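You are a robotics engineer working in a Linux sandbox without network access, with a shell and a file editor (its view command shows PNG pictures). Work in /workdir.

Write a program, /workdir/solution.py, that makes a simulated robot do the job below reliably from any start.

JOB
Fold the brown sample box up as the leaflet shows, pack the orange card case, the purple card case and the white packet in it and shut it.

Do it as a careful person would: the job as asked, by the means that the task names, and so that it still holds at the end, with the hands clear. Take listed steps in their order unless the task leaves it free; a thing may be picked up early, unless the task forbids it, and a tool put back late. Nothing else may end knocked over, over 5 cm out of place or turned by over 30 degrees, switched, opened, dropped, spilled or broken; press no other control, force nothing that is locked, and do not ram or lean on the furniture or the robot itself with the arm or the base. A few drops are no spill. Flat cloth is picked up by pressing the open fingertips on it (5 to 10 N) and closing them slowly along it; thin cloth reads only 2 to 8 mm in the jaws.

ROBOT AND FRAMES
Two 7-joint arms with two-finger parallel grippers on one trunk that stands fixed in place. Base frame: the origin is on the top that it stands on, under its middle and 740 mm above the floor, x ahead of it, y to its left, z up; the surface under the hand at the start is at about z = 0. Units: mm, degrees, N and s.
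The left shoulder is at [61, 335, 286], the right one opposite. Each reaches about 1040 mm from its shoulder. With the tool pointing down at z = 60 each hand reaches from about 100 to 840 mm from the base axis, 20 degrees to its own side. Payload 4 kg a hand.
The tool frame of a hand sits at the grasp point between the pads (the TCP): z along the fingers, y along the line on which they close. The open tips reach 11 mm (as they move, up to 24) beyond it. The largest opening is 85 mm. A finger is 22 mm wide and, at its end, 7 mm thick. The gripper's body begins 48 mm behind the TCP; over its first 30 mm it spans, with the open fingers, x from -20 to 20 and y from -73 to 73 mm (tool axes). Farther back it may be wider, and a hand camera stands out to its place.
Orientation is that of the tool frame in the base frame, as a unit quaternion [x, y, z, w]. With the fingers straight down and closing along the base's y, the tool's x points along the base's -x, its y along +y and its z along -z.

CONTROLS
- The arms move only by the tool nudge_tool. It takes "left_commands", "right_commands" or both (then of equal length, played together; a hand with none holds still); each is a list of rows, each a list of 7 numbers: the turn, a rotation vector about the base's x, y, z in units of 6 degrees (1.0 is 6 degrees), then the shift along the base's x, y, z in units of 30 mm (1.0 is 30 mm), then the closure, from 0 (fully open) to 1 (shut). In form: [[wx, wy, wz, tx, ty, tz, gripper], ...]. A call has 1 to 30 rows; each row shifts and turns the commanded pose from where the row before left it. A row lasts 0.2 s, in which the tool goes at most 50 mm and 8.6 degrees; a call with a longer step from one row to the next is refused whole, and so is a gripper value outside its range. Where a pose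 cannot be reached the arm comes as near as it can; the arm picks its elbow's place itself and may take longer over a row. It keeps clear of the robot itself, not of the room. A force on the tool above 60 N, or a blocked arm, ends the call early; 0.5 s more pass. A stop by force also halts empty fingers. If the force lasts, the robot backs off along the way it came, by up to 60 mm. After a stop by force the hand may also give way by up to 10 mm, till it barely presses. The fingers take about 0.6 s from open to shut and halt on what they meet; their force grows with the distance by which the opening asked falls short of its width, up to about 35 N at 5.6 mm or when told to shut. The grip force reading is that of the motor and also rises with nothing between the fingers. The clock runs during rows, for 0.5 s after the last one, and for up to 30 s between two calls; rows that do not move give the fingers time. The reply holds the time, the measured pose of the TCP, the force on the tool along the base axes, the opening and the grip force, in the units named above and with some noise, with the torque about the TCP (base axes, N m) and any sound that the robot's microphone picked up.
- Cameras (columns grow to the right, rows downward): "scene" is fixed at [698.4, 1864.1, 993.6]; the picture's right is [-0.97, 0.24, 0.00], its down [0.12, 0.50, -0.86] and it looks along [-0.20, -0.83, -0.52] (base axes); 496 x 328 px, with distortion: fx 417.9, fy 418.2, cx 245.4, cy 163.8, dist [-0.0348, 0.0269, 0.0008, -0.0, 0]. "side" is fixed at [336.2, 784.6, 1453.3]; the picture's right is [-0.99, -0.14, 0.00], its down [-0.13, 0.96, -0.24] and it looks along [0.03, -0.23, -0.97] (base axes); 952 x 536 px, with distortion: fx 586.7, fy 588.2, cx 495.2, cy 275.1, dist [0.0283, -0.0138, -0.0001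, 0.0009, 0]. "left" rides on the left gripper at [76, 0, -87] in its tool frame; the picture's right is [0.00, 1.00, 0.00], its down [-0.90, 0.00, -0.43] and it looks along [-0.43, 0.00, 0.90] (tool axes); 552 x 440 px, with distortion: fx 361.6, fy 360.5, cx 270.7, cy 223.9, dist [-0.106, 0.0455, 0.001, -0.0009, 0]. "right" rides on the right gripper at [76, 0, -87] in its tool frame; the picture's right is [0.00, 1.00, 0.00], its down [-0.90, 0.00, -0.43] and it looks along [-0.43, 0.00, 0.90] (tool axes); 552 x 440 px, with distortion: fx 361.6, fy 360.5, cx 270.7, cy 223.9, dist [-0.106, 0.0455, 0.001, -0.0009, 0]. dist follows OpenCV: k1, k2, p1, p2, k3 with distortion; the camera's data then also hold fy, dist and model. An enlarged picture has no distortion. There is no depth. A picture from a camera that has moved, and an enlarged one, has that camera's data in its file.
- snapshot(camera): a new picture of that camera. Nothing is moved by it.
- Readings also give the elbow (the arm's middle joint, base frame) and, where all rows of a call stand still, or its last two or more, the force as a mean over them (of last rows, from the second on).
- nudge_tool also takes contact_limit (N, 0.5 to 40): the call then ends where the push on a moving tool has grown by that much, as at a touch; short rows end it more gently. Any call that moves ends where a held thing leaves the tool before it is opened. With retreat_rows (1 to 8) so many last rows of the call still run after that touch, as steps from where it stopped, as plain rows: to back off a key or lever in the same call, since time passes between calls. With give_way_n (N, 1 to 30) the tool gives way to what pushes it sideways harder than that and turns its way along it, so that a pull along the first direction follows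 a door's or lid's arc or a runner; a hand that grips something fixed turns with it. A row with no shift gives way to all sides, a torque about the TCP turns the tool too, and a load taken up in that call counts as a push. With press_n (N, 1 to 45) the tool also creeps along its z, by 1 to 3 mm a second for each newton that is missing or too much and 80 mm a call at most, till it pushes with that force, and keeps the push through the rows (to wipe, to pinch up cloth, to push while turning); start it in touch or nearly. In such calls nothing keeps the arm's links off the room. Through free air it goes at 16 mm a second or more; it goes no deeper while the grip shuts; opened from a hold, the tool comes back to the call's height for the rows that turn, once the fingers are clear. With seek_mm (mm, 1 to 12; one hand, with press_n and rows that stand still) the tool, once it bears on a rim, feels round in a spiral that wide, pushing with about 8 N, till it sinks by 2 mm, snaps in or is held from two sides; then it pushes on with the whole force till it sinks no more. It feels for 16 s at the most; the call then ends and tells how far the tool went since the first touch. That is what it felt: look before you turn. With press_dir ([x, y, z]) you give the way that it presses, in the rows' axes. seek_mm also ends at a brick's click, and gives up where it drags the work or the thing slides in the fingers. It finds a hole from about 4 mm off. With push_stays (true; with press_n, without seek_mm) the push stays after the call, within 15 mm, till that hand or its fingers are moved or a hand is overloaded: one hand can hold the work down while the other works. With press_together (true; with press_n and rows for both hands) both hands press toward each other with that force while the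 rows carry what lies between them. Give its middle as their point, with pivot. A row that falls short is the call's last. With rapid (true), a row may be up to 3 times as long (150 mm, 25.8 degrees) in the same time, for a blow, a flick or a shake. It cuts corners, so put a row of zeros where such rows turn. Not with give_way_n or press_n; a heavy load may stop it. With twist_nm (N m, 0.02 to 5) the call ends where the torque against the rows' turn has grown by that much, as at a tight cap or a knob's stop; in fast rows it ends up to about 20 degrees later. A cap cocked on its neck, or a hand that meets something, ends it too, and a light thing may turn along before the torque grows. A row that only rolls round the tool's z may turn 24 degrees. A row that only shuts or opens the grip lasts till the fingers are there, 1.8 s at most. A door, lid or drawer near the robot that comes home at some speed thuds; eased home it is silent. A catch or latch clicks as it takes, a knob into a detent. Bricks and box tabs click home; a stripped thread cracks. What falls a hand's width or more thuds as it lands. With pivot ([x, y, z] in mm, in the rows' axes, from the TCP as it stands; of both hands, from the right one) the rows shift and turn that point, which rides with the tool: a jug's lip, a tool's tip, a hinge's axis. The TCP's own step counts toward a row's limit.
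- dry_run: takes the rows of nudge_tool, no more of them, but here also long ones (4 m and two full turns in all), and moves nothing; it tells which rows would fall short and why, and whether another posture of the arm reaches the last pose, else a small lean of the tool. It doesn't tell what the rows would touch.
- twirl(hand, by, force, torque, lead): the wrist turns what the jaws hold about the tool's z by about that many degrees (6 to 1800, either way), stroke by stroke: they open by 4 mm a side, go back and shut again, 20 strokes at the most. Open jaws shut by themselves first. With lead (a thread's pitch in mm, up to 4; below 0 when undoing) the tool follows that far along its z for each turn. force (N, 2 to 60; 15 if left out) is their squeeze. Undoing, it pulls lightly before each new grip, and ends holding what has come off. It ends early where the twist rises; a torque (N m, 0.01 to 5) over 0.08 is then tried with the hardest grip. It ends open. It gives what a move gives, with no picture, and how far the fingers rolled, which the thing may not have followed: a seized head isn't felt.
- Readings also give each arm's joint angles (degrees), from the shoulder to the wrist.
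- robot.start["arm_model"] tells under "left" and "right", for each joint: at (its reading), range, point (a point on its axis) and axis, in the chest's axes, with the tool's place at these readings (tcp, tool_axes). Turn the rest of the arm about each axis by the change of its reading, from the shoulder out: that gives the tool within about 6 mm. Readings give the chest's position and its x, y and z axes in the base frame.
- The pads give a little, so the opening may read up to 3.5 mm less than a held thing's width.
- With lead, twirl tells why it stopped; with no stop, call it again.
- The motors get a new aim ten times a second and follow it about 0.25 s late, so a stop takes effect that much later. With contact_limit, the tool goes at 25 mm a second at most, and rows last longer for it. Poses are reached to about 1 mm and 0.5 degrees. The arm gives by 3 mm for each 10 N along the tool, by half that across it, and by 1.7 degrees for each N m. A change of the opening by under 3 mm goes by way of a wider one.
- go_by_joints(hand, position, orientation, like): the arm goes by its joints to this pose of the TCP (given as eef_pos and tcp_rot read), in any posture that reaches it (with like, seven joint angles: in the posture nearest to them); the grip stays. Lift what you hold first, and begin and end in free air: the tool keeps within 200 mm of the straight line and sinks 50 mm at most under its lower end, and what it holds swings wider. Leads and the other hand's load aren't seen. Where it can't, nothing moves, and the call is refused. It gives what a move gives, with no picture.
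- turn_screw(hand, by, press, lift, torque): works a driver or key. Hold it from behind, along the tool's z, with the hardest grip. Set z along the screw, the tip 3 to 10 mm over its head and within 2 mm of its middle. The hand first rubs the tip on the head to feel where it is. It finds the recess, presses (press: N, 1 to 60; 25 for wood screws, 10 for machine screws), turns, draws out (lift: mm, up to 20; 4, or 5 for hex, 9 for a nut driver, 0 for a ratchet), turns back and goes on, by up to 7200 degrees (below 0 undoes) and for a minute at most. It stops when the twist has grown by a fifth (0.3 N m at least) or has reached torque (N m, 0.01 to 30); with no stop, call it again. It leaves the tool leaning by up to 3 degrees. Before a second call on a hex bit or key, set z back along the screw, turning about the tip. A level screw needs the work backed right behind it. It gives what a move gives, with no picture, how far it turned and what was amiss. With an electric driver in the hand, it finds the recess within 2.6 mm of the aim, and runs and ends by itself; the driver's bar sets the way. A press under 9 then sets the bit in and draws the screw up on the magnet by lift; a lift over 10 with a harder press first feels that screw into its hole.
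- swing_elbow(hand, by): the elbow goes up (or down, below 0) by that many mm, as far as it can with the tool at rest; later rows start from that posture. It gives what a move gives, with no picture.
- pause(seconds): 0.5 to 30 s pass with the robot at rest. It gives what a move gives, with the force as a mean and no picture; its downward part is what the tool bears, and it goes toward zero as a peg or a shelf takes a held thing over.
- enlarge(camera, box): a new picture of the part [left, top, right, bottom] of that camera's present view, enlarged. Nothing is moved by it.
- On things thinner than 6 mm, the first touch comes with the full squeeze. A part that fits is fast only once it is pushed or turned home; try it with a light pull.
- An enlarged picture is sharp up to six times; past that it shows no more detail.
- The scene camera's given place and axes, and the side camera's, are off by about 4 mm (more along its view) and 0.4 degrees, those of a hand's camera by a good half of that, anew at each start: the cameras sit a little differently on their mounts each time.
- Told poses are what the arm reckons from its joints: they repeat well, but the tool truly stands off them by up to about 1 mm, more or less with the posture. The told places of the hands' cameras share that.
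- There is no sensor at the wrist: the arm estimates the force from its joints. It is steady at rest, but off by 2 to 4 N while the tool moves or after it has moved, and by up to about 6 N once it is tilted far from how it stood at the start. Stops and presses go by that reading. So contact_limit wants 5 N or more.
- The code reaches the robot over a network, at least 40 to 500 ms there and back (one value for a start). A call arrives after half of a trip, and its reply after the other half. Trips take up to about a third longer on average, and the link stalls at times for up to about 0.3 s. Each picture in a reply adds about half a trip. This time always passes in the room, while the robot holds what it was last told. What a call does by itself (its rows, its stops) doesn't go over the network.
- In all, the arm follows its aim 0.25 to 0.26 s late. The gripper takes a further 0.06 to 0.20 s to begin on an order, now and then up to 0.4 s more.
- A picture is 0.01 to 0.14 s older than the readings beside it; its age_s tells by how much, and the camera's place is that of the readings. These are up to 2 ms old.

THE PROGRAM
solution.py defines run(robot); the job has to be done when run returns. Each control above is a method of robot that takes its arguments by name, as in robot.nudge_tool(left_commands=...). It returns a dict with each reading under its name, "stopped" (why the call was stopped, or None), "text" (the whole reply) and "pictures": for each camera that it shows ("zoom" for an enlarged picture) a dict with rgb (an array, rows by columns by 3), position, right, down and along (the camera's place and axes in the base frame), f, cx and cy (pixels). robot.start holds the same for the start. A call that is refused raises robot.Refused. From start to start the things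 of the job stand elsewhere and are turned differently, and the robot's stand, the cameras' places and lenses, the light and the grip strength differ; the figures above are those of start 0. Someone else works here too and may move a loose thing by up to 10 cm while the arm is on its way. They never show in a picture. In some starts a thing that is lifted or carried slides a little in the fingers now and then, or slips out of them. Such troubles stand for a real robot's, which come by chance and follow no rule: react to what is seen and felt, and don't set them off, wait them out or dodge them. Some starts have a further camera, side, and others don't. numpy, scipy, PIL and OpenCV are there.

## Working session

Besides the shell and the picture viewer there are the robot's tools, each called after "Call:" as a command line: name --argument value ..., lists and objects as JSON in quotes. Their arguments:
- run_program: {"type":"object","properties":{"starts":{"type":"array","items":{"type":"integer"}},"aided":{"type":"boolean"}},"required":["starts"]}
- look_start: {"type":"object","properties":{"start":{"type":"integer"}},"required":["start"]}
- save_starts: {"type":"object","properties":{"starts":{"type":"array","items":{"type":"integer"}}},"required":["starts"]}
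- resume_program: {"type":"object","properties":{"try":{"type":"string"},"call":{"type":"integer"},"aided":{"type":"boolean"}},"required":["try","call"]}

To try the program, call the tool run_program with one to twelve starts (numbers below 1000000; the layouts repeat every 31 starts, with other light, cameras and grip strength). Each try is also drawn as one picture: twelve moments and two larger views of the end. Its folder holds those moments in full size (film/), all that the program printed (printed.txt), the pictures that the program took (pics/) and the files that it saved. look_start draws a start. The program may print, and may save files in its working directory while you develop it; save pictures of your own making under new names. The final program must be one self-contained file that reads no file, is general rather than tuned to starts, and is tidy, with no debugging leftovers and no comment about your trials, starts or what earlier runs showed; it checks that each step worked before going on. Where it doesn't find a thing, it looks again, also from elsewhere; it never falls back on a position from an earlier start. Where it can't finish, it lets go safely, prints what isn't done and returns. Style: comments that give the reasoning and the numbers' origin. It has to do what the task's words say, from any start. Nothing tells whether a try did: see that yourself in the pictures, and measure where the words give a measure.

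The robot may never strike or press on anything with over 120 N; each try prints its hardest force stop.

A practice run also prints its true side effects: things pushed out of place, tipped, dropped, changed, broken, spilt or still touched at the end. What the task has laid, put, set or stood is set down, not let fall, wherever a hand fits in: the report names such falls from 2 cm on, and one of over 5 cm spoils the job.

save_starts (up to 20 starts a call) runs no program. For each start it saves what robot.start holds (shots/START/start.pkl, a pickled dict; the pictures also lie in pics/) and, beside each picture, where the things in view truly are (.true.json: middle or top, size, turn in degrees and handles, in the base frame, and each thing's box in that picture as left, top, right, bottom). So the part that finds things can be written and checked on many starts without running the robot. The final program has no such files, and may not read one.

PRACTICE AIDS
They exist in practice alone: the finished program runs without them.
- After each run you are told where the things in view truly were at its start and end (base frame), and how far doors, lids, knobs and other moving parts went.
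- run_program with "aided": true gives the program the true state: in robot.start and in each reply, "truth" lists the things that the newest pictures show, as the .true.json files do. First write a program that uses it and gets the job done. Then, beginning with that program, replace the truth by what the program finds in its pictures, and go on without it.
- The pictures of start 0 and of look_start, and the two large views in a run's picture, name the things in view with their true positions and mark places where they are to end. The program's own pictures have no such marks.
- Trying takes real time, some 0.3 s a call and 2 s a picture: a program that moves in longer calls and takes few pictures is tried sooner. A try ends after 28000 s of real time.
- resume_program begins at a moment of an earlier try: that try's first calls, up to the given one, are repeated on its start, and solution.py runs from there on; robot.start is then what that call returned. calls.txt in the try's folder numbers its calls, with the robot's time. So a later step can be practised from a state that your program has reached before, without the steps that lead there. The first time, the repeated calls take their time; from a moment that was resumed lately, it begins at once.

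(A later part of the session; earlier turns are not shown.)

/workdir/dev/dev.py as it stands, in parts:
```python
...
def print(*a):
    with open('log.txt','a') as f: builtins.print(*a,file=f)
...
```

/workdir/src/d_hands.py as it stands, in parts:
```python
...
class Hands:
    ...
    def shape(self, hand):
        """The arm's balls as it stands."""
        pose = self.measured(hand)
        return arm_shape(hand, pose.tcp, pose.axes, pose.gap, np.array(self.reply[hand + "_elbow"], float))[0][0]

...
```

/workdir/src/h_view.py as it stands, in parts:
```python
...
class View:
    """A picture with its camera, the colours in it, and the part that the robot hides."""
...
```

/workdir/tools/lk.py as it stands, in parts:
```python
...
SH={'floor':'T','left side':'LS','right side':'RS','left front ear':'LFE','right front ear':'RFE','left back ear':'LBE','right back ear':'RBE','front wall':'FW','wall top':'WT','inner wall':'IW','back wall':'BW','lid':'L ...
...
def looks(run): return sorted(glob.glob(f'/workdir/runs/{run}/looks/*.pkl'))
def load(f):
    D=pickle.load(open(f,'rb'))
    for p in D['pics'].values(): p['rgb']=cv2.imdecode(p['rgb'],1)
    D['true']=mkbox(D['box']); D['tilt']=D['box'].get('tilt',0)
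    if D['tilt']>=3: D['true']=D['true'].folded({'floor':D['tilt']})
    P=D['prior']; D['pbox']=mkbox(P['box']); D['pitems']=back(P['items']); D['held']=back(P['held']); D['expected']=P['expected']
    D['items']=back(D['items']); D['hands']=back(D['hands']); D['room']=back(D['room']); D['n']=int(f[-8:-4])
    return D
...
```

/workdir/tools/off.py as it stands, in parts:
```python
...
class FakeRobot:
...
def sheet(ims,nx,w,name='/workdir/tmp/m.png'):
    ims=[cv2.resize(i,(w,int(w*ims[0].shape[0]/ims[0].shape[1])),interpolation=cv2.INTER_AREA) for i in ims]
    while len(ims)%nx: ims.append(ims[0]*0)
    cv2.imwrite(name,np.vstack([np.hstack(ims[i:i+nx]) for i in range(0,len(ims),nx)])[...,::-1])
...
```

```bash
cd /workdir; cat src/f_strokes.py; sed -n 1,120p src/d_hands.py
```

```text
# ---------------------------------------------------------------- the folding strokes (box frame)

def facing_pose(point, facing, axes, push=NO_PUSH):
    """The shut fingers, touching this point with the rim that looks along `facing`."""
    facing = unit(facing - axes[:, 2] * (axes[:, 2] @ facing))
    return Pose.of_tip(point - tip_extent(axes, facing) * facing, axes, push=push)


def linked(corners):
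    """A path through (pose, mm per row) pairs."""
    way = [corners[0][0]]
    for pose, step in corners[1:]:
        way += between(way[-1], pose, step)
    return way


def lifting_way(hinge, away, length, torque, push, rest, axes, handed):
    """Raises a panel that lies flat. No finger gets under it, so one corner of the fingertips
    pushes on the cut edge and lifts it a few mm by friction while the tool rolls. That leaves the
    other corner below the edge; a small twist hands the edge over to that corner's flank, from
    which it cannot slip off. `torque` (N mm) is what the crease takes, `handed` is 1 or -1."""
    width = 2 * tip_extent(axes, np.cross(Z, away))
    overlap = 5.5
    roll, twist = np.degrees(np.arcsin(overlap / width)), np.degrees(np.arcsin(1.8 / width))
    handover = np.degrees(np.arcsin((overlap + 0.045 * length) / length))

    def at(angle, force, rolled, twisted, below):
        radial, square = cos(angle) * away + sin(angle) * Z, cos(angle) * Z - sin(angle) * away
        tool = turn(handed * rolled * roll * away) @ turn(handed * twisted * twist * Z) @ axes
        corner = hinge + length * radial + CARD / 2 * (Z - square) + (tip_extent(tool, Z) - below) * Z
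        bending = torque / length * np.interp(angle, (0, 15, 22, 45), (0, 1, 1, 0.65))
        return facing_pose(corner, -away, tool, bending * square - force * radial)

    if length * sin(rest) > 12:
        # The edge stands high enough for the flank to meet it at once.
        touch = at(min(rest, 90), 0, 0, 0, 9)
        beside = touch.shifted((12 + length / 15) * away)
        way = linked([(beside.lifted_to(max(HOVER, beside.tip[2] + 30)), 0), (beside, 25), (touch, 8)])
        return way + [at(angle, push * np.interp(angle, (18, 60), (1, 0)), 0, 0, 9) for angle in np.arange(90, rest, -6)[::-1]]

    # The fingers bear lightly on the table till the push has built up, or they would ride over the edge.
    # So they would with more than about 13 N on the corner; the full push comes after the handover.
    gentle = 10.5
    pushing = at(0, gentle, 0, 1, 0)
    beside = pushing.shifted(7 * away)
    way = linked([(beside.lifted_to(HOVER), 0), (beside.lifted_to(12), 32), (beside.pushing(-3 * Z), 5), (pushing.pushing(-2 * away - 3 * Z), 3),
                  (pushing.pushing(pushing.push - 3 * Z), 3), (pushing, 2)])
    way += [at(handover * t, gentle, t, 1, overlap * t) for t in (0.25, 0.5, 0.75, 1)]
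    way += [at(handover, gentle, 1, twisted, overlap) for twisted in (1, 0.3, -0.3, -1)] + [at(handover, push, 1, -1, overlap)]
    for angle in np.linspace(handover, 90, 13 + int(length / 20))[1:]:
        fading = np.interp(angle, (25, 65), (1, 0))
        way.append(at(angle, push * np.interp(angle, (18, 60), (1, 0)), fading, -fading, np.interp(angle, (42, 90), (overlap, overlap + 1.5))))
    return way


def overfolding_way(hinge, away, radius, end, force, axes, presses):
    """Presses a standing panel on inward to `end` degrees and lets it come back, so many times."""
    def at(angle, push):
        outward = sin(angle) * away - cos(angle) * Z
        face = hinge + CARD / 2 * (Z + outward) + radius * (cos(angle) * away + sin(angle) * Z)
        return facing_pose(face, -away, axes, -push * outward)

    way = [at(angle, force) for angle in np.linspace(98, end, round((end - 90) / 8))]
    way = (way + [way[-1]] * 2 + [at(angle, 0) for angle in np.arange(end - 20, 60, -20)] + [at(84, 0)]) * presses
    return way[:-1] + between(way[-2], way[-2].shifted(6 * away).lifted_to(HOVER), 30)


def square_tools(away):
    """Upright tools that meet an edge with a flat face of the fingers, for either way of rolling."""
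    return [(downward(bearing(away) + quarter), handed) for quarter in (0, 90, 180, 270) for handed in (1, -1)]


def flap_ways(hinge, away, length, torque, push, rest, end, force, presses=1):
    return [lifting_way(hinge, away, length, torque, push, rest, axes, handed)
            + overfolding_way(hinge, away, length - 7, end, force, axes, presses)
            for axes, handed in square_tools(away)]


def braced(press, away):
    """The holding hand's push. The table grips with 0.42 of it; leaning on the box with a quarter
    of it, against the other hand's push to come, makes that 0.67."""
    return press * (0.25 * away - Z)


def side_stroke(side, folds):
    """A crease springs back to about 0.63 * (furthest angle - 20 degrees), and a little less far with
    each press. The ears, bent back by the floor, stop a side near 150 degrees; three presses leave
    it nearly upright, as the roll needs it. Past upright an ear would catch in a slot,
    so from there the side is pushed back from within."""
    s, name = SIDES[side], side + " side"
    hinge, rest = np.array([s * HALF_X, 0, 0]), folds[name]
    if rest > 90:
        away, ways = -s * X, flap_ways(hinge, -s * X, WALL, 100, 5, 180 - rest, 98, 2)
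    else:
        away, ways = s * X, flap_ways(hinge, s * X, WALL, 220, 12, rest, 165, 8, 3 if rest < 70 else 1)
    holds = [(s * x, y, CARD) for x in (-55, -20, 15) for y in (-25, 0, 25)]
    return Stroke(name, folds, ways, holds, braced(28, away), [{name: 90}, {name: 137}],
                  {name: 85, side + " front ear": -33, side + " back ear": -33}, {name: 80}, most=92)


def ear_stroke(side, end, folds):
    """The fingers sweep round the ear's crease, which leans with the side, to 160 degrees."""
    s, e = SIDES[side], {"front": -1, "back": 1}[end]
    name = f"{side} {end} ear"
    lean = folds[side + " side"]
    height = 16.0

    def way(axes):
        def at(angle):
            box = Box(0, 0, 0, {side + " side": lean, name: angle})
            low, top = box.on_panel(name, [(s * 125, e * (EAR_Y + 34)), (s * 164.7, e * (EAR_Y + 34))], 0)
            low = low + (top - low) * np.clip((height - low[2]) / (top[2] - low[2]), 0, 1)
            outward = unit(-box.placing(name)[0][:, 2] * (1, 1, 0))
            touched = max(low, top, key=lambda point: point @ outward)
            return facing_pose(touched * (1, 1, 0) + height * Z, -outward, axes)

        first = min(folds[name], 30)
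        beside = at(first).shifted(s * 14 * X)
        path = linked([(beside.lifted_to(HOVER), 0), (beside, 25), (beside, 8), (at(first), 8)])
        path += [at(angle) for angle in np.arange(160, first, -10)[::-1]] + [at(160)] * 2 + [at(angle) for angle in (135, 110, 85, 65)]
        return path + between(path[-1], path[-1].lifted_to(HOVER), 30)

    holds = [(s * x, -e * y, CARD) for x in (-70, -35, 0) for y in (-25, 0, 25)]
    holds += [(x, y, CARD) for x in (-60, 0, 60) for y in (95, 160)]
    return Stroke(name, folds, [way(downward(camera)) for camera in range(0, 360, 45)], holds, -28 * Z, [{name: 90}],
                  {name: 80, side + " side": lean - 8 * (end == "front")}, {name: 64})


def on_inner_wall(x, wall, top, inner, radius):
    """A point of the inner wall's outer face, `radius` from its crease, and the outward normal there."""
    box = Box(0, 0, 0, {"front wall": wall, "wall top": top, "inner wall": inner})
    return box.on_panel("inner wall", (x, FRONT_CREASE - TOP - radius), 0), -box.placing("inner wall")[0][:, 2]


def kinking_way(x, axes):
    """Pushes the upright panel on. The sides stop the front wall near 98 degrees, so the wall
    top's crease yields. Going further would jam the panel on the ears; the hand leaves instead."""
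    way = []
    for folds in ((83, 12, 11), (89, 12, 11), (95, 13, 12), (98, 19, 13), (98, 26, 14), (98, 34, 14), (98, 42, 14), (98, 50, 14)):
        face, outward = on_inner_wall(x, *folds, 35)
        way.append(facing_pose(face, Y, axes, -9 * outward))
    last = way[-1].shifted(0 * Z)
    return way + linked([(way[-1], 0), (last.shifted(14 * Z - 5 * Y), 8), (last.shifted(32 * Z - 35 * Y), 12), (last.shifted(55 * Z - 65 * Y), 20)])


def front_wall_stroke(folds):
    """Front wall, wall top and inner wall go up as one panel, by the edge between the tabs."""
    rest = folds["front wall"] + (folds["wall top"] + folds["inner wall"]) / 2
    ways = [lifting_way(np.array([x, -HALF_Y, 0]), -Y, WALL + TOP + INNER, 400, 13, rest, axes, handed) + kinking_way(x, axes)
            for x in (-25, 0, 25) for axes, handed in square_tools(-Y) if abs(axes[1, 1]) > 0.5]
    holds = [(x, y, CARD) for x in (-70, -35, 0, 35, 70) for y in (15, 35)]
    return Stroke("front wall", folds, ways, holds, braced(33, -Y), [{"front wall": 90}], {"front wall": 52, "wall top": 20}, {"front wall": 44, "wall top": 10})


def rolling_way(wall, roll, camera):
    """The fingertips' end face carries the inner wall's edge over, with the front wall kept near
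    70 degrees, till the panel lies level on the ears. Pressed down there, it tips over their top
    edge and draws the front wall up. It is pushed home against them, and a press on the wall top
    clicks the tabs into their slots."""
    def at(tip, push, lean):
        return Pose.of_tip(np.array(tip, float), downward(camera, lean * Y), push=push)

    def on_edge(wall, slope, push, lean):
        top = min(slope - wall - 10, 95)
        return at(on_inner_wall(0, wall, top, slope - wall - top, INNER + np.interp(slope, (120, 170), (0.5, 5.5)))[0], push, lean)

    first = wall + roll
    if first < 205:
        touch = on_edge(wall, first, NO_PUSH, np.interp(first, (110, 190), (-12, 15)))
        way = linked([(touch.shifted(25 * Z), 0), (touch.shifted(4 * Z), 12), (touch.pushing((0, 2, -11)), 4)])
        for slope in np.arange(178, first + 4, -8)[::-1]:
            way.append(on_edge(np.interp(slope, (min(first + 15, 149), 150, 178), (wall, 72, 70)), slope,
                               (0, np.interp(slope, (90, 150, 180), (5, 2, -2)), np.interp(slope, (90, 140), (-11, -8))),
                               np.interp(slope, (110, 190), (-12, 15))))
    else:
        way = linked([(at((0, -32, HOVER), NO_PUSH, 15), 0), (at((0, -32, 52), NO_PUSH, 15), 12)])
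    # Places of the fingertips (y, z), forces (y, z) and lean as the panel gives way.
    for y, z, outward, down, lean in ((-32, 47, 3, 10, 15), (-33, 42, 4, 16, 15), (-35, 36, 8, 19, 15), (-38, 29, 10, 12, 15),
                                      (-42, 20, 9, 4, 15), (-42, 5, 8, 5, 5)):
        way += between(way[-1], at((0, y, z), (0, -outward, -down), lean), 3.5)
    # The tabs scrape hard over the floor. So the panel is pushed at its very edge, and borne
    # upward till the tabs are over their slots.
    home = at((0, -54, 4.5), (0, -23, 5), 5)
    clear = at((0, -35, 16), NO_PUSH, 8)
    top = at((0, -67, WALL + CARD), NO_PUSH, 0)
    pressed = top.pushing(-28 * Z)
    return way + linked([(way[-1], 0), (home, 3.5), (home, 1), (home, 1), (home.pushing(-2 * Z), 4), (clear, 8),
                         (clear.lifted_to(66), 20), (top.shifted(18 * Z), 20), (top.shifted(2 * Z), 8), (pressed, 4), (pressed, 1),
                         (top.shifted(2 * Z), 7), (top.lifted_to(HOVER + 10), 20)])[1:]


def roll_stroke(folds):
    """The hold lies in line with the outward push, so that the box cannot turn about it."""
    ways = [rolling_way(folds["front wall"], folds["wall top"] + folds["inner wall"], camera) for camera in (90, -90)]
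    holds = [(0, y, CARD) for y in (55, 95, 140, 185)]
    squared = dict.fromkeys(("front wall", "wall top", "inner wall", "left side", "right side", "left front ear", "right front ear"), 90)
    return Stroke("inner wall", folds, ways, holds, (0, 12, -40), [{"front wall": 90}], squared, {"front wall": 80}, clicks=2)


def back_wall_stroke(folds):
    """Lifting the long lid would bend the wrong crease. So the back wall is pinned instead and the
    tray tipped up by a side: that breaks the wall's crease and leaves the lid's end off the table."""
    def tipped(pose, angle):
        hinge = np.array([0, HALF_Y, CARD / 2])
        return Pose.of_tip(hinge + turn(-angle * X) @ (pose.tip - hinge), turn(-angle * X) @ pose.axes)

    ways = []
    for s, camera, lean in itertools.product((-1, 1), (90, -90), (-30, -15)):
        grip = Pose.of_tip(np.array([s * HALF_X, -5, 20.0]), downward(camera, lean * Y))
        wide = grip.opened(30)
        arc = [tipped(grip, angle) for angle in np.arange(0, 55, 6)]
        ways.append(linked([(wide.lifted_to(HOVER), 0), (wide, 20)]) + [grip] * 4 + arc + arc[::-1] + [wide] * 3
                    + between(wide, wide.lifted_to(HOVER), 25))
    return Stroke("back wall", folds, ways, [(x, 102, CARD) for x in (-45, 0, 45)], -30 * Z, [{}],
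                  {"back wall": 9, "lid": 5}, {"back wall": 5, "lid": 2})


def wing_stroke(side, folds):
    """Pressed nearly flat on the lid, a wing comes to rest upright, as it must to pass inside the side."""
    s, name = SIDES[side], side + " lid wing"
    ways = flap_ways(np.array([s * LID_X, 197, 0]), s * X, FLAP, 200, 13, folds[name], 177, 5)
    holds = [(s * x, y, CARD) for x in (-55, -20, 15) for y in (170, 195, 220)]
    return Stroke(name, folds, ways, holds, braced(32, s * X), [{name: 90}], {name: 89}, {name: 85})


def flap_stroke(folds):
    """The box has no catch: the flap's spring against the inner wall is what keeps the lid down.
    So it is bent no further than tucking it in takes, and comes to rest near 50 degrees."""
    ways = flap_ways(np.array([0, FLAP_CREASE, 0]), Y, FLAP, 330, 17, folds["lid flap"], 106, 8.25)
    holds = [(x, y, CARD) for x in (-15, 0, 15) for y in (132, 150)]
    return Stroke("lid flap", folds, ways, holds, braced(36, Y), [{"lid flap": 90}], {"lid flap": 51}, {"lid flap": 38})


def behind_lid(wall, lid, radius, axes):
    """The fingers pushing the lid on: with their flank on its end, or on the flap if that is met
    first, while it leans back over them; then with their rim on its outer face."""
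    box = Box(0, 0, 0, {"back wall": wall, "lid": lid})
    upright = bearing(-axes[1:, 2])
    end, spot = box.on_panel("lid", [(0, FLAP_CREASE + 1), (0, LID_CREASE + radius)], 0)
    flap = max(0.0, FLAP * sin(upright - 68 - (wall + lid) / 2)) * Y
    point = end + flap + min(LID - radius, end[2] - 8) * axes[:, 2] if wall + lid < upright else spot
    return facing_pose(point, -Y, axes, 300 / radius * box.placing("lid")[0][:, 2])


def lowered(folds):
    """The lid's angle at which the flap is taken in hand; it is lower already on a second try."""
    return np.clip(folds["lid"] + 16, 63, 70)


def raising_legs(folds, camera, lean):
    """One hand's part in shutting the box: it raises the back wall, brings the lid over, and then
    pins it beside its crease: lightly while the flap is bent against the lid's spring, then hard
    enough to take that spring away. Till the wall stands, the fingers keep to the lid's end. Sliding
    inward they would drag the wall down, and the lid would bend over and jam its wings on the ears."""
    wall, lid, low, axes = folds["back wall"], folds["lid"], lowered(folds), downward(camera, lean * Y)
    far, near = LID - 15, 70
    touch = behind_lid(wall, lid, far, axes).pushing(NO_PUSH)
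    beside = touch.shifted(28 * Y)          # beyond the flap, which overhangs the lid's end
    bent = np.clip(lid + 12, 14, low)
    rising = linked([(beside.lifted_to(max(HOVER, beside.tip[2]) + 25), 0), (beside, 25), (touch, 8)])
    rising += [behind_lid(angle, np.interp(angle, (wall, 90), (lid, bent)), far, axes) for angle in np.arange(90, wall, -5)[::-1]]
    rising += [behind_lid(90, angle, np.interp(angle, (38, 57), (far, 85)), axes) for angle in np.arange(57, bent, -4)[::-1]]
    rising += between(rising[-1], behind_lid(90, max(57, bent), near, axes), 8)
    over = behind_lid(90, low, near, axes)
    pin = facing_pose(Box(0, 0, 0, {"back wall": 90, "lid": low}).on_panel("lid", (0, LID_CREASE + 10), 0), -Y, downward(camera))
    pinning = linked([(over, 0), (over.shifted(8 * Z + 5 * Y), 5), (pin.shifted(14 * Z + 3 * Y), 14), (pin.shifted(3 * Z), 5), (pin.pushing(-8 * Z), 4)])
    leaving = linked([(pin, 0), (pin.shifted(6 * Z), 4), (pin.shifted(50 * Z + 70 * Y), 25)])
    return [rising, between(rising[-1], over, 4), pinning, between(pinning[-1], pin.pushing(-24 * Z), 4), leaving]


def tucking_legs(folds, camera, lean):
    """The other hand's part: it pins the front wall's outer edge, leaning out from under the flap, and
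    stays till the lid is so low that the box cannot shoot away. Then it tucks the flap in and presses the lid flush."""
    def on_flap(lid, flap, force):
        """Pushed on its face, a flap that is little bent slips away and the lid goes down instead.
        So the fingers' end first pushes on its edge, nearly in line with the lid."""
        box = Box(0, 0, 0, {"back wall": 90, "lid": lid, "lid flap": flap})
        slope = lid + flap - 90
        leaning = np.interp(slope, (48, 76), (lean, 15))
        axes, push = downward(camera, -leaning * Y), -force * box.placing("lid")[0][:, 1]
        edge, face = box.on_panel("lid flap", [(0, FLAP_CREASE + FLAP), (0, FLAP_CREASE + FLAP - TIP_X)], 0)
        return Pose.of_tip(edge, axes, push=push) if slope < leaning else facing_pose(face, Y, axes, push)

    tuck = 105                              # the flap's edge clears the inner wall from 97 degrees on, and it lags by 8
    hold = Pose.of_tip(np.array([0, -HALF_Y - 1, WALL + CARD]), downward(camera, -lean * Y))
    low, rest = lowered(folds), min(folds["lid flap"], 75)
    waiting = on_flap(low - 6, rest, 0).shifted(16 * Z - 20 * Y)
    off = linked([(hold, 0), (hold.shifted(4 * Z), 5), (hold.shifted(6 * Z - 55 * Y), 15), (waiting, 25)])
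    touching = linked([(waiting, 0), (on_flap(low, rest, 0).shifted(8 * Z - 8 * Y), 12), (on_flap(low + 0.5, rest + 4, 2), 4)])
    bending = [on_flap(np.interp(flap, (60, tuck), (low, max(low, 66))), flap, 5) for flap in np.arange(tuck, rest + 6, -7)[::-1]]
    tucks = [on_flap(lid, flap, 5) for lid, flap in ((70, tuck), (72, tuck), (74, tuck), (77, tuck - 2))]
    free = tucks[-1].shifted(-13 * Y)
    lid = pressing_pose(np.array([0, -47, WALL + CARD + 0.5]), free.axes)
    tucking = linked([(bending[-1], 0), *((pose, 4) for pose in tucks), (free, 3), (free.shifted(45 * Z), 15),
                      (lid.shifted(47 * Z), 15), (lid.shifted(32 * Z), 10), (lid.shifted(15 * Z), 4)])
    flush, top = (pressing_pose(np.array([0, y, WALL + CARD + 0.5]), downward(camera)) for y in (-47, -68))
    pressing = linked([(tucking[-1], 0), (flush, 3), (flush, 1), (flush.shifted(9 * Z), 5), (top.shifted(9 * Z), 12), (top.shifted(2 * Z), 5)])
    pressing += linked([(pressing[-1], 0), (top.pushing(-24 * Z), 4), (top.shifted(3 * Z), 6), (top.shifted(50 * Z), 20)])
    return [[hold], off, touching, bending, tucking, pressing]


def closing_duet(folds):
    """Neither hand turns its knuckles toward the flap, which would catch in them."""
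    cameras = (45, 90, 135, -45, -90, -135)
    return Duet("lid", folds, [raising_legs(folds, camera, lean) for lean in (18, 4) for camera in cameras],
                [tucking_legs(folds, camera, 42) for camera in cameras], (0, 7, -27), {"back wall": 90, "lid": 57})


# The leaflet's steps up to the packing.
STEPS = ([functools.partial(side_stroke, side) for side in SIDES]
         + [functools.partial(ear_stroke, side, "front") for side in SIDES] + [front_wall_stroke, roll_stroke]
         + [functools.partial(ear_stroke, side, "back") for side in SIDES] + [back_wall_stroke]
         + [functools.partial(wing_stroke, side) for side in SIDES] + [flap_stroke])
SHUT = {"back wall": 88, "lid": 92, "lid flap": 87}

# ---------------------------------------------------------------- moving the hands

LEAST_APART = 0.0                # between the two arms' balls, which are a little oversize
NO_PUSH = np.zeros(3)


class Pose:
    """A place of the TCP, the tool's axes, the opening of the jaws and the force that the tips exert."""

    push = NO_PUSH

    def __init__(self, tcp, axes, gap=0.0, push=NO_PUSH):
        self.tcp, self.axes, self.gap, self.push = np.array(tcp, float), np.array(axes, float), float(gap), np.array(push, float)

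    @classmethod
    def of_tip(cls, tip, axes, gap=0.0, push=NO_PUSH):
        return cls(tip - tip_reach(gap) * axes[:, 2], axes, gap, push)

    @property
    def tip(self):
        return self.tcp + tip_reach(self.gap) * self.axes[:, 2]

    def shifted(self, shift):
        return Pose(self.tcp + shift, self.axes, self.gap)

    def lifted_to(self, height):
        return self.shifted(max(0.0, height - self.tip[2]) * Z)

    def opened(self, gap):
        return Pose(self.tcp, self.axes, gap)

    def pushing(self, push):
        return Pose(self.tcp, self.axes, self.gap, push)

    def placed(self, box):
        """This pose of the box's frame in the base frame."""
        return Pose(box.point(self.tcp), box.axes @ self.axes, self.gap, box.axes @ self.push)


def between(a, b, step=45.0, turning=8.0):
    """Poses that lead straight from a to b (b included), one for each row of 0.2 s."""
    spin = turn_vector(b.axes @ a.axes.T)
    length = np.linalg.norm(b.tcp - a.tcp) + 0.6 * np.linalg.norm(b.push - a.push)      # an arm gives by about 0.6 mm per N
    count = max(1, math.ceil(max(length / step, np.linalg.norm(spin) / turning) - 1e-6))
    return [Pose(a.tcp + (b.tcp - a.tcp) * t, turn(spin * t) @ a.axes, a.gap + (b.gap - a.gap) * t, a.push + (b.push - a.push) * t)
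            for t in np.arange(1, count + 1) / count]


def shape_of(hand, poses, elbows=None):
    return arm_shape(hand, [p.tcp for p in poses], [p.axes for p in poses], max(p.gap for p in poses), elbows)


def to_polar(hand, pose):
    """Distance and bearing from the shoulder, height, camera's side and lean. Straight lines
    in these terms go round the arm's base and never roll the wrist through its limit."""
    up = -pose.axes[:, 2]
    lean = unit(up * (1, 1, 0)) * np.degrees(np.arccos(min(1.0, up[2])))
    out = pose.tcp - SHOULDER[hand]
    camera = bearing((turn(np.cross(lean, Z)) @ pose.axes)[:, 0])
    roll = arm_posture(hand, pose.tcp[None], pose.axes[None])[3][0]
    return np.array([math.hypot(*out[:2]), bearing(out), pose.tcp[2], roll + wrap(camera - bearing(out) - roll), *lean[:2]])


def from_polar(hand, polar):
    polar = np.atleast_2d(polar)
    tcp = SHOULDER[hand] * (1, 1, 0) + polar[:, :1] * level(polar[:, 1]) + polar[:, 2:3] * Z
    return tcp, downward(polar[:, 1] + polar[:, 3], np.column_stack([polar[:, 4:], np.zeros(len(polar))]))


def polar_rows(a, b):
    """How many rows straight lines in polar terms take."""
    d = (b - a).T
    shift = np.linalg.norm([d[0], np.radians(d[1]) * np.maximum(a.T[0], b.T[0]), d[2]], axis=0)
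    return np.maximum(shift / 44, np.linalg.norm([d[1] + d[3], d[4], d[5]], axis=0) / 8.0)


def polar_line(corners):
    return np.vstack([np.linspace(p, q, math.ceil(polar_rows(p, q)) + 1)[1:] for p, q in zip(corners, corners[1:]) if np.any(p != q)] or [corners[-1]])


def detour(a, b, clear):
    """Corners of a way from a to b, or None: random branches grow from both ends till they meet."""
    chance = np.random.default_rng(0)
    low = np.min([a, b, (230, a[1], 100, 0, 0, 0)], axis=0) - (0, 25, 0, 30, 5, 5)
    high = np.max([a, b, (700, a[1], 480, 0, 0, 0)], axis=0) + (0, 25, 0, 30, 5, 5)
    trees = [[[a]], [[b]]]
    for count in range(1000):
        growing, waiting = trees[count % 2], trees[1 - count % 2]
        aim = chance.uniform(low, high)
        branch = growing[polar_rows(np.array([way[-1] for way in growing]), aim).argmin()]
        tip = branch[-1] + (aim - branch[-1]) * min(1.0, chance.uniform(0.7, 4) / polar_rows(branch[-1], aim))
        if clear([branch[-1], tip]):
            growing.append([*branch, tip])
            facing = waiting[polar_rows(np.array([way[-1] for way in waiting]), tip).argmin()]
            if clear([tip, facing[-1]]):
                corners = (growing[-1] + facing[::-1])[::-1 if count % 2 else 1]
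                for first in range(len(corners)):
                    last = next((i for i in range(len(corners) - 1, first + 1, -1) if clear([corners[first], corners[i]])), first + 1)
                    corners = corners[:first + 1] + corners[last:]
                return corners
    return None


def route(hand, start, goal, room, cloud, other, load=None):
    """Poses that lead to the goal clear of the room, of the `other` arm's balls and of those in
    `cloud`, or None. `load` are the balls of a held thing in the tool's frame."""
    gap = max(start.gap, goal.gap)
    a, b = to_polar(hand, start), to_polar(hand, goal)

    def freedom(polar):
        tcp, axes = from_polar(hand, polar)
        balls, slack = arm_shape(hand, tcp, axes, gap)
        if load is not None:
            held = placed_balls(load, tcp, axes)
            slack = np.min([slack, gaps(held, cloud), room.floor_gaps(held).min(axis=1) + np.maximum(tcp[:, 2] - 300, 0) - 20], axis=0)
        return np.min([slack + 10, room.gaps(balls), gaps(balls, other), gaps(balls[:, :GRIPPER], cloud)], axis=0)

    # A hand that stands close to something must be able to leave, and to arrive.
    leaving, arriving = freedom([a, b]) - 3
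```

```bash
cd /workdir; sed -n 120,216p src/d_hands.py; cat dev/f1.py b.sh; ls runs/078_start1/looks | wc -l; cd tmp; cat v2.py; python3 - <<'E'
from lk import *
D=load(looks('078_start1')[10])
print(D.keys())
for c,p in D['pics'].items(): print(c,{k:(v.shape if k=='rgb' else v) for k,v in p.items()})
print(json.dumps(D['truth'],indent=0)[:2500])
E
```

```text
    leaving, arriving = freedom([a, b]) - 3

    def clear(corners):
        polar = polar_line(corners)
        return np.all(freedom(polar) >= np.minimum(15, np.minimum(leaving + 1.5 * polar_rows(polar, a), arriving + 1.5 * polar_rows(polar, b))))

    def raised(polar, height):
        return np.array([*polar[:2], max(polar[2], height), *polar[3:]])

    ways = [[a, raised(a, height), raised(b, height), b] for height in (0, 60, 95, 130, 190, 260, 340, 420)]
    corners = next(filter(clear, ways), None) or detour(a, b, clear)
    return corners and [Pose(tcp, axes, goal.gap) for tcp, axes in zip(*from_polar(hand, polar_line(corners)))]


class Hands:
    """Sends rows to the robot and keeps track of the commanded poses."""

    def __init__(self, robot):
        self.robot = robot
        self.reply = robot.start
        self.aim = {hand: self.measured(hand) for hand in HANDS}
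        self.lead = dict.fromkeys(HANDS, NO_PUSH)       # how far beyond its aim a pushing hand is sent
        self.clicks = 0
        self.chains = {hand: Chain(robot.start["arm_model"][hand], np.array(robot.start["chest position"])) for hand in HANDS}

    def measured(self, hand):
        return Pose(self.reply[hand + "_eef_pos"], Rotation.from_quat(self.reply[hand + "_tcp_rot"]).as_matrix(),
                    np.clip(self.reply[hand + "_finger_gap"], 0, FULL_GAP))

    def force(self, hand):
        return np.array(self.reply[hand + "_wrist_force"], float)

    def shape(self, hand):
        """The arm's balls as it stands."""
        pose = self.measured(hand)
        return arm_shape(hand, pose.tcp, pose.axes, pose.gap, np.array(self.reply[hand + "_elbow"], float))[0][0]

    def call(self, name, **arguments):
        reply = getattr(self.robot, name)(**arguments)
        if "left_eef_pos" in reply:
            self.reply = reply
        self.clicks += sum(line.count("click") for line in reply["text"].splitlines() if line.startswith("heard"))
        return reply

    def follow(self, hand, poses, **options):
        """Goes through the poses, a row for each, more where they lie far apart.
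        Returns None, or the reason why the hand stopped or fell short."""
        leads = [NO_PUSH] * len(poses)
        if any(pose.push.any() for pose in poses):
            postures = self.chains[hand].rehearse(self.reply[hand + "_joint angles"], [self.aim[hand], *poses])[1:]
            leads = list(map(yielding, postures, poses))
        path = [self.aim[hand].shifted(self.lead[hand])]
        for pose, lead in zip(poses, leads):
            path += between(path[-1], pose.shifted(lead), 49.0, 8.5)
        for first in range(0, len(path) - 1, 30):
            part = path[first:first + 31]
            rows = [[*map(float, turn_vector(b.axes @ a.axes.T) / 6), *map(float, (b.tcp - a.tcp) / 30),
                     float(np.clip(1 - b.gap / FULL_GAP, 0, 1))] for a, b in zip(part, part[1:])]
            reply = self.call("nudge_tool", **{hand + "_commands": rows}, **options)
            if reply["stopped"] or "out of reach" in reply["text"]:
                self.aim[hand] = part[-1]
                self.resume(hand)
                return reply["stopped"] or "out of reach"
        if poses:
            self.aim[hand], self.lead[hand] = poses[-1], leads[-1]
        return None

    def resume(self, hand):
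        """After a stop the robot takes the measured pose as the commanded one."""
        self.aim[hand], self.lead[hand] = self.measured(hand).opened(self.aim[hand].gap), NO_PUSH

    def go(self, hand, pose, step=45.0, **options):
        return self.follow(hand, between(self.aim[hand], pose, step), **options)

    def traverse(self, hand, poses, room):
        """Follows a route through free air. Routes are planned with the elbow at its highest, so it
        is swung back up wherever it would drift far, or toward the room or the other arm."""
        other, swung = self.shape(OTHER[hand]), False
        while poses:
            postures = self.chains[hand].rehearse(self.reply[hand + "_joint angles"], [self.aim[hand], *poses])[1:]
            elbows = np.array([points[3] for points, _ in postures])
            planned, _ = shape_of(hand, poses)
            real, _ = shape_of(hand, poses, elbows)
            drift = np.linalg.norm(elbows - planned[:, ELBOW, :3], axis=1)
            free = [np.minimum(room.gaps(balls), gaps(balls, other)) for balls in (real, planned)]
            risky = np.flatnonzero((drift > 150) | (free[0] < np.minimum(free[1] - 8, 25)))
            count = max(int(swung), risky[0] - 1) if len(risky) else len(poses)
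            part, poses = poses[:count], poses[count:]
            stop = self.follow(hand, part + part[-1:])
            if stop:
                return stop
            if poses or drift[-1] > 45:
                self.call("swing_elbow", hand=hand, by=250)
                swung = True
            # At rest in free air the reading is the truth; later rows are steps from it.
            self.aim[hand] = self.measured(hand).opened(self.aim[hand].gap)
        return None
LIMIT=3000
Job.look=true_look
def main(robot):
    j=begin(robot); true_start(j); j.limber()
    try:
        j.fold_up(); j.pack(); j.shut(); print('DONE')
    finally:
        print('cpu',time.process_time()); j.withdraw()
#!/bin/bash
# build solution.py from src/, dev/dev.py and one experiment: b.sh exp.py [runprefix call]...
cd /workdir
echo 'def run(robot): pass' > solution.py
python3 - "$@" <<'P'
import sys,glob
st={}
import os
for r,c in zip(sys.argv[2::2],sys.argv[3::2]):
    d=glob.glob(f'runs/{r}*')[0]; n=min(k for k in (int(f[:-4]) for f in os.listdir(d+'/state')) if k>=int(c)); st[(r,int(c))]=open(d+f'/state/{n}.pkl','rb').read()
    if n!=int(c): print('state',n,'for',c)
src=''.join(open(f).read() for f in sorted(glob.glob('src/*.py')))
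open('solution.py','w').write(f'RESUME={st!r}\n'+src+open('dev/dev.py').read()+open(sys.argv[1]).read())
P
python3 -m py_compile solution.py
82
from lk import *
run=sys.argv[1]; ims=[]; want=sys.argv[2:]
for f in looks(run):
    D=pickle.load(open(f,'rb')); e=list(D['prior']['expected'])
    if not e or SH[e[0]] not in want: continue
    want.remove(SH[e[0]]); D=load(f); print(D['n'],D['expected'],D['tilt'],{SH[k]:round(v) for k,v in D['true'].folds.items() if abs(v)>1})
    for c in ('left','right','scene','side'):
        v=View(D['pics'][c],D['balls']); im=v.rgb.copy()
        B=D['true']
        for n in e[:1]:
            for p in v.pixels(B.outline(n)): cv2.circle(im,tuple(np.clip(p,-999,9999).round().astype(int).tolist()),2,(255,0,0),-1)
        o=np.zeros((440,552,3),np.uint8); s=min(552/im.shape[1],440/im.shape[0]); im=cv2.resize(im,None,fx=s,fy=s,interpolation=cv2.INTER_AREA); o[:im.shape[0],:im.shape[1]]=im[:440,:552]; ims.append(o)
sheet(ims,4,480)
dict_keys(['pics', 'balls', 'prior', 'truth', 'box', 'items', 'hands', 'room', 'true', 'tilt', 'pbox', 'pitems', 'held', 'expected', 'n'])
scene {'position': array([ 858.2, 1660.8, 1110. ]), 'right': array([-0.9273,  0.3744,  0.    ]), 'down': array([ 0.2188,  0.5419, -0.8115]), 'along': array([-0.3038, -0.7525, -0.5844]), 'f': 1417.4, 'cx': 242.5, 'cy': 86.7, 'age_s': 0.051, 'rgb': (324, 496, 3)}
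side {'position': array([ 485.4,  506.1, 1044.4]), 'right': array([-0.7903,  0.6127,  0.    ]), 'down': array([ 0.6037,  0.7786, -0.1714]), 'along': array([-0.105 , -0.1354, -0.9852]), 'f': 1191.0, 'cx': 436.0, 'cy': 283.8, 'age_s': 0.094, 'rgb': (537, 952, 3)}
left {'position': array([448.9, 460.2, 188.4]), 'right': array([-7.259e-01, -6.878e-01, -5.000e-04]), 'down': array([-0.6222,  0.6563,  0.4267]), 'along': array([-0.2931,  0.31  , -0.9045]), 'f': 361.6, 'cx': 270.7, 'cy': 223.9, 'fy': 360.5, 'dist': array([-0.106 ,  0.0455,  0.001 , -0.0009,  0.    ]), 'model': 'radial', 'age_s': 0.03, 'rgb': (440, 552, 3)}
right {'position': array([267.3, 426.8, 114.6]), 'right': array([ 0.9996, -0.0274,  0.0024]), 'down': array([-0.0259, -0.9111,  0.4113]), 'along': array([-0.009 , -0.4112, -0.9115]), 'f': 361.6, 'cx': 270.7, 'cy': 223.9, 'fy': 360.5, 'dist': array([-0.106 ,  0.0455,  0.001 , -0.0009,  0.    ]), 'model': 'radial', 'age_s': 0.02, 'rgb': (440, 552, 3)}
{
"brown sample box": {
"name": "brown sample box",
"centre": [
288.0,
411.0,
2.0
],
"size": [
243.0,
143.0,
3.0
],
"yaw": -137.0,
"tilt": 0,
"foot_top_z": [
0.0,
3.0
]
},
"orange card case": {
"name": "orange card case",
"centre": [
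480.0,
644.0,
9.0
],
"size": [
59.0,
99.0,
18.0
],
"yaw": -3.0,
"tilt": 0,
"foot_top_z": [
0.0,
18.0
]
},
"brown sample box inside": {
"name": "brown sample box inside",
"top": [
290.0,
410.0,
3.0
],
"size": [
216.0,
106.0
],
"yaw": -137.0
},
"purple card case": {
"name": "purple card case",
"centre": [
682.0,
416.0,
9.0
],
"size": [
59.0,
99.0,
18.0
],
"yaw": 92.0,
"tilt": 0,
"foot_top_z": [
0.0,
18.0
]
},
"white packet": {
"name": "white packet",
"centre": [
585.0,
539.0,
10.0
],
"size": [
44.0,
66.0,
20.0
],
"yaw": 108.0,
"tilt": 0,
"foot_top_z": [
0.0,
20.0
]
},
"brown sample box left side": {
"name": "brown sample box left side",
"centre": [
380.0,
498.0,
24.0
],
"moves": "turns",
"axis": [
0.69,
-0.73,
0.0
],
"pivot": [
377.0,
495.0,
2.0
],
"now": 77.6,
"shut_open": [
90.0,
0.0
]
},
"brown sample box back wall": {
"name": "brown sample box back wall",
"centre": [
353.0,
343.0,
2.0
],
"moves": "turns",
"axis": [
-0.73,
-0.69,
0.0
],
"pivot": [
338.0,
359.0,
1.0
],
"now": 0.2,
"shut_open": [
90.0,
0.0
]
},
"brown sample box right side": {
"name": "brown sample box right side",
"centre": [
184.0,
312.0,
2.0
],
"moves": "turns",
"axis": [
-0.69,
0.73,
0.0
],
"pivot": [
200.0,
328.0,
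1.0
],
"now": 0.1,
"shut_open": [
90.0,
0.0
]
},
"brown sample box right back ear": {
"name": "brown sample box right back ear",
"centre": [
248.0,
244.0,
2.0
],
"handles": [
[
264.0,
233.0,
2.0
]
],
"moves": "turns",
"axis": [
-0.73,
-0.69,
0.0
],
"pivot": [
230.0,
262.0,
2.0
],
"now": 0.3,
"shut_open": [
90.0,
0.0
]
},
"brown sample box left back ear": {
"name": "brown sample box left back ear",
"centre": [
450.0,
438.0,
21.0
],
"handles": [
[
466.0,
429.0,
11.0
]
],
"moves": "turns",
"axis": [
-0.16,
-0.15,
-0.98
],
"pivot": [
427.0,
448.0,
24.0
],
"now": -22.4,
"shut_open": [
90.0,
0.0
]
},
"brown sample box left front ear": {
"name": "brown sample box left front ear",
"centre": [
323.0,
574.0,
21.0
],
"handles": [
[
313.0,
593.0,
10.0
]
],
"moves": "turns",
"axis": [
0.16,
0.15,
0.98
],
"pivot": [
333.0,
548.0,
24.0
],
"now": -22.1,
"shut_open": [
90.0,
0.0
]
},
"brown sample box front wall": {
"name": "brown sample box front wall",
"centre": [
224.0,
480.0,
2.0
],
"moves": "turns",
"axis": [
0.73,
0.69,
0.0
],
"pivot": [
239.0,
463.0,
2.0
]
```

```bash
cd /workdir/tmp; cat > v3.py <<'E'
from lk import *
run=sys.argv[1]; L=looks(run); ims=[]
for i in map(int,sys.argv[2:]):
    D=load(L[i]); print(i,D['n'],D['expected'],D['tilt'],D['held'] and D['held'][0],{SH[k]:round(v) for k,v in D['true'].folds.items() if abs(v)>1})
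    for c in ('left','right','scene'):
        v=View(D['pics'][c],D['balls']); im=v.rgb.copy()
        o=np.zeros((440,552,3),np.uint8); s=min(552/im.shape[1],440/im.shape[0]); im=cv2.resize(im,None,fx=s,fy=s,interpolation=cv2.INTER_AREA); o[:im.shape[0],:im.shape[1]]=im[:440,:552]; ims.append(o)
sheet(ims,3,552)
E
python3 v3.py 078_start3 3 25 58
```

```text
3 28 {} 0 None {'RS': 82, 'RFE': -34, 'RBE': -34}
25 204 {'front wall': 90, 'wall top': 90, 'inner wall': 90, 'left side': 90, 'right side': 90, 'left front ear': 90, 'right front ear': 90} 0 right {'FW': 89, 'WT': 87, 'IW': 92, 'LS': 90, 'LFE': 90, 'LBE': -33, 'RS': 90, 'RFE': 90, 'RBE': -34}
58 441 {} 0 None {'FW': 89, 'WT': 87, 'IW': 92, 'BW': 13, 'FL': 54, 'LS': 90, 'LFE': 90, 'LBE': 84, 'LW': 91, 'RS': 89, 'RFE': 90, 'RBE': 83, 'RW': 88}
```

View /workdir/tmp/m.png

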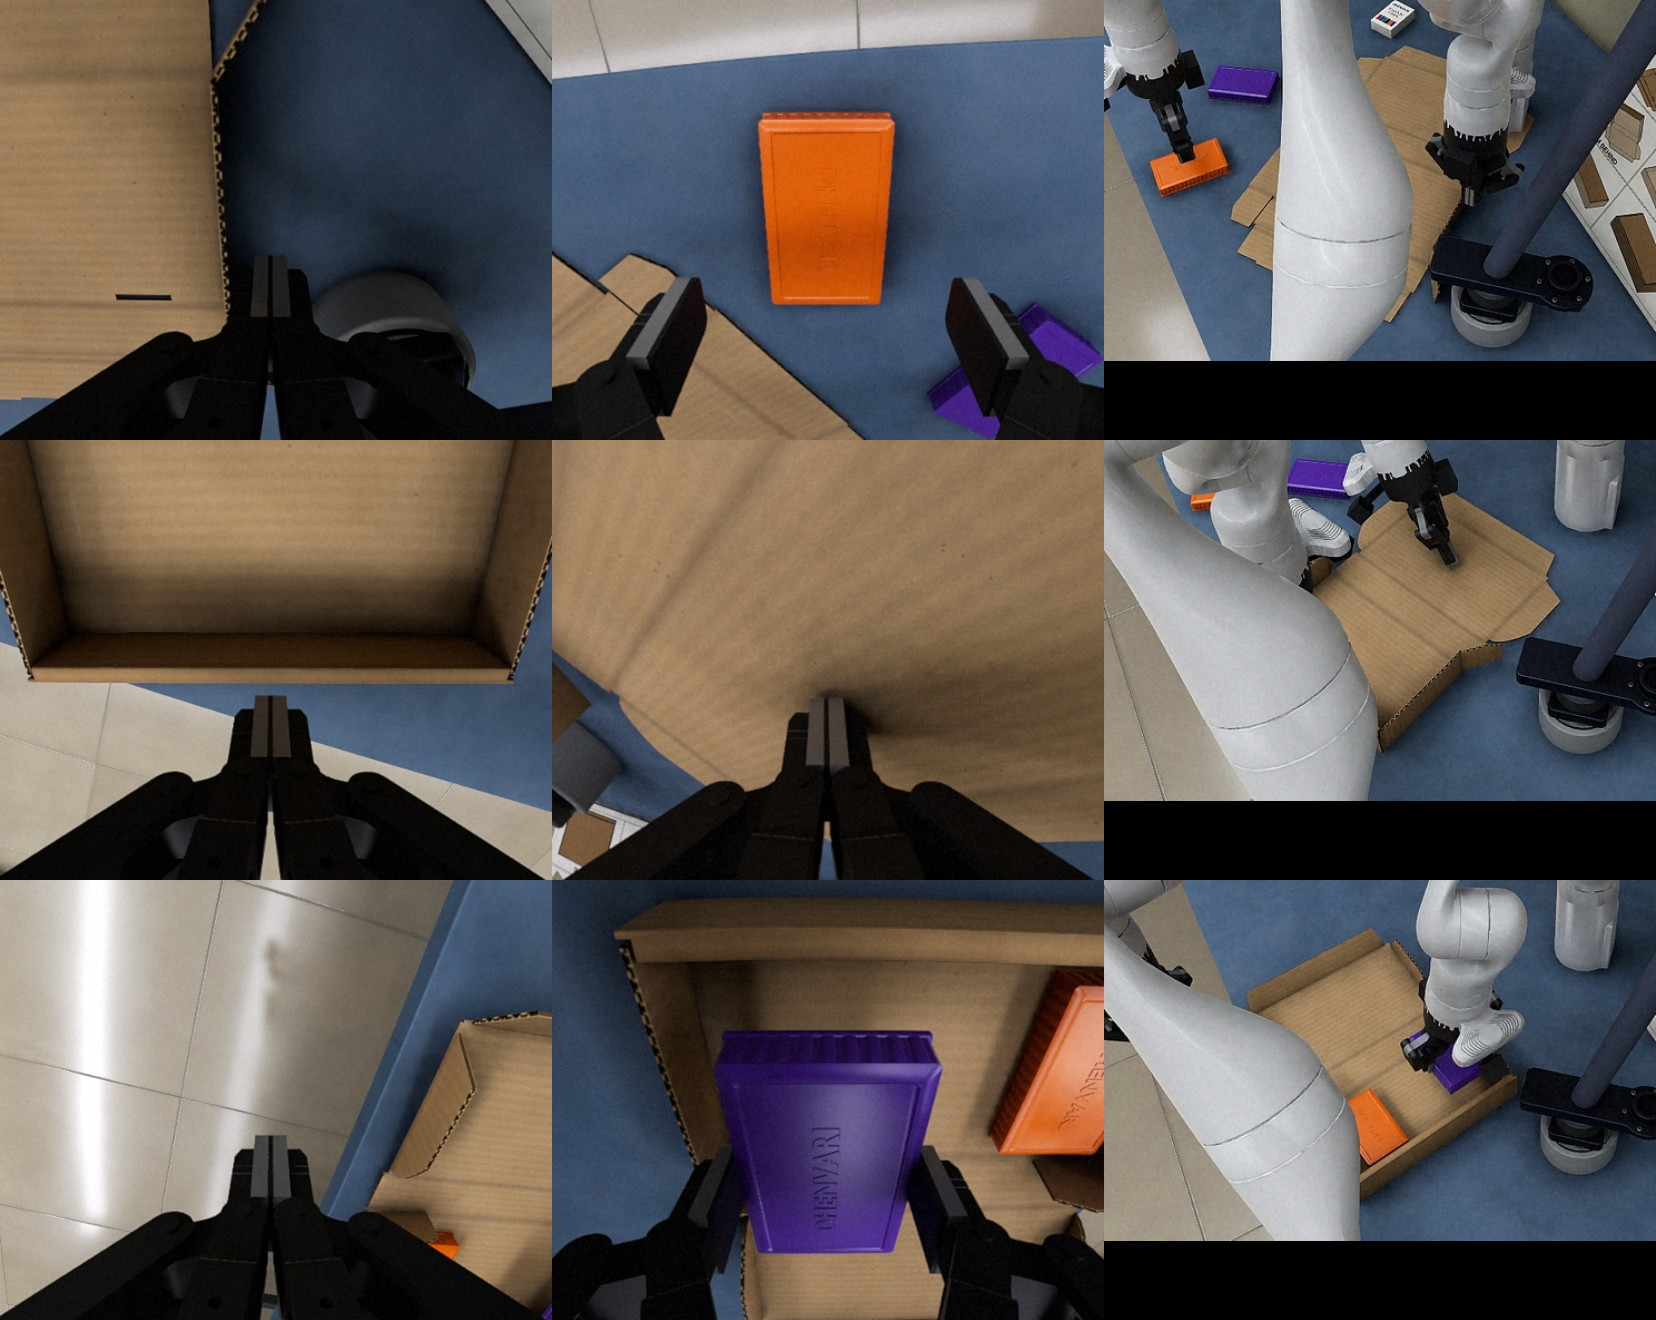

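```bash
cd /workdir; grep -n "def packed" -A12 src/f_tmove.py; grep -n "\.balls()\|\.cloud()" src/*.py | wc -l; cd tmp; cat > v4.py <<'E'
from lk import *
# colour references per camera and start
for n in range(0,31,3):
    r=FakeRobot(n); o=f'{n:2d}'
    for c,p in r.start['pictures'].items():
        sm=cv2.GaussianBlur(np.asarray(p['rgb'])[...,:3].astype(np.float32),(0,0),.7)
        red, green, blue = np.moveaxis(np.log(sm + 3), -1, 0)
        col = np.stack([red - blue, green - (red + blue) / 2, (red + green + blue) / 3])
        t = (col[0] < -0.2) & (np.abs(col[1] - 0.02) < 0.08) & (col[2] > 3.4)
        o+=f' | {c[:2]} {t.mean():.2f} '+' '.join(f'{x:.2f}' for x in np.median(col[:,t],axis=1))
    print(o)
E
python3 v4.py 2>&1 | grep -v Warn
```

```text
64:def packed(item, box):
65-    """Whether an item lies on the floor of the folded box, clear of where the wings and the flap come down."""
66-    corners = box.local(item.point(grid((-0.5, 0.5), (-0.5, 0.5)).reshape(-1, 3) * item.size))
67-    return box.folds["inner wall"] > 60 and bool(np.all((corners[:, :2] > (-113, -55)) & (corners[:, :2] < (113, 65))))
68-
69-
70-class Packing:
71-    """Stands for the packing and the shutting among the strokes, since the packed box is not slid.
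72-    The `giver` is the hand on whose side the items lie."""
73-    name = "packing"
74-
75-    def __init__(self, folds, giver):
76-        self.folds, self.closing, self.giver = folds, closing_duet(folds), giver
12
 0 | sc 0.13 -0.31 0.04 4.62 | ri 0.29 -0.43 0.02 4.53 | le 0.53 -0.39 0.01 4.55 | si 0.17 -0.38 0.01 4.69
 3 | sc 0.20 -0.50 0.01 4.43 | ri 0.54 -0.48 -0.01 4.57 | le 0.20 -0.49 -0.00 4.63 | si 0.13 -0.56 0.02 4.59
 6 | sc 0.30 -0.36 0.02 4.24 | ri 0.20 -0.28 0.02 4.35 | le 0.58 -0.35 0.02 4.21 | si 0.19 -0.36 0.02 4.20
 9 | sc 0.29 -0.42 0.02 4.40 | ri 0.54 -0.37 0.02 4.55 | le 0.26 -0.44 0.03 4.37 | si 0.15 -0.37 0.02 4.45
12 | sc 0.24 -0.31 0.04 4.60 | ri 0.31 -0.29 0.04 4.65 | le 0.32 -0.33 0.05 4.58 | si 0.23 -0.40 0.05 4.64
15 | sc 0.11 -0.44 0.04 4.37 | ri 0.28 -0.48 0.01 4.22 | le 0.65 -0.52 0.03 4.33 | si 0.33 -0.48 0.03 4.47
18 | sc 0.26 -0.40 0.02 4.33 | ri 0.54 -0.42 0.03 4.38 | le 0.29 -0.42 0.03 4.40 | si 0.46 -0.39 0.02 4.33
21 | sc 0.21 -0.51 0.03 4.23 | ri 0.51 -0.42 0.02 4.38 | le 0.20 -0.41 0.01 4.35 | si 0.36 -0.40 0.02 4.32
24 | sc 0.29 -0.35 0.03 4.38 | ri 0.60 -0.25 0.03 4.51 | le 0.25 -0.31 0.04 4.46 | si 0.46 -0.28 0.03 4.58
27 | sc 0.27 -0.59 0.01 4.45 | ri 0.30 -0.47 -0.01 4.64 | le 0.47 -0.48 -0.02 4.42 | si 0.45 -0.58 -0.01 4.48
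30 | sc 0.22 -0.38 0.02 4.39 | ri 0.48 -0.40 0.01 4.48 | le 0.36 -0.40 0.00 4.39 | si 0.22 -0.42 0.02 4.32
```

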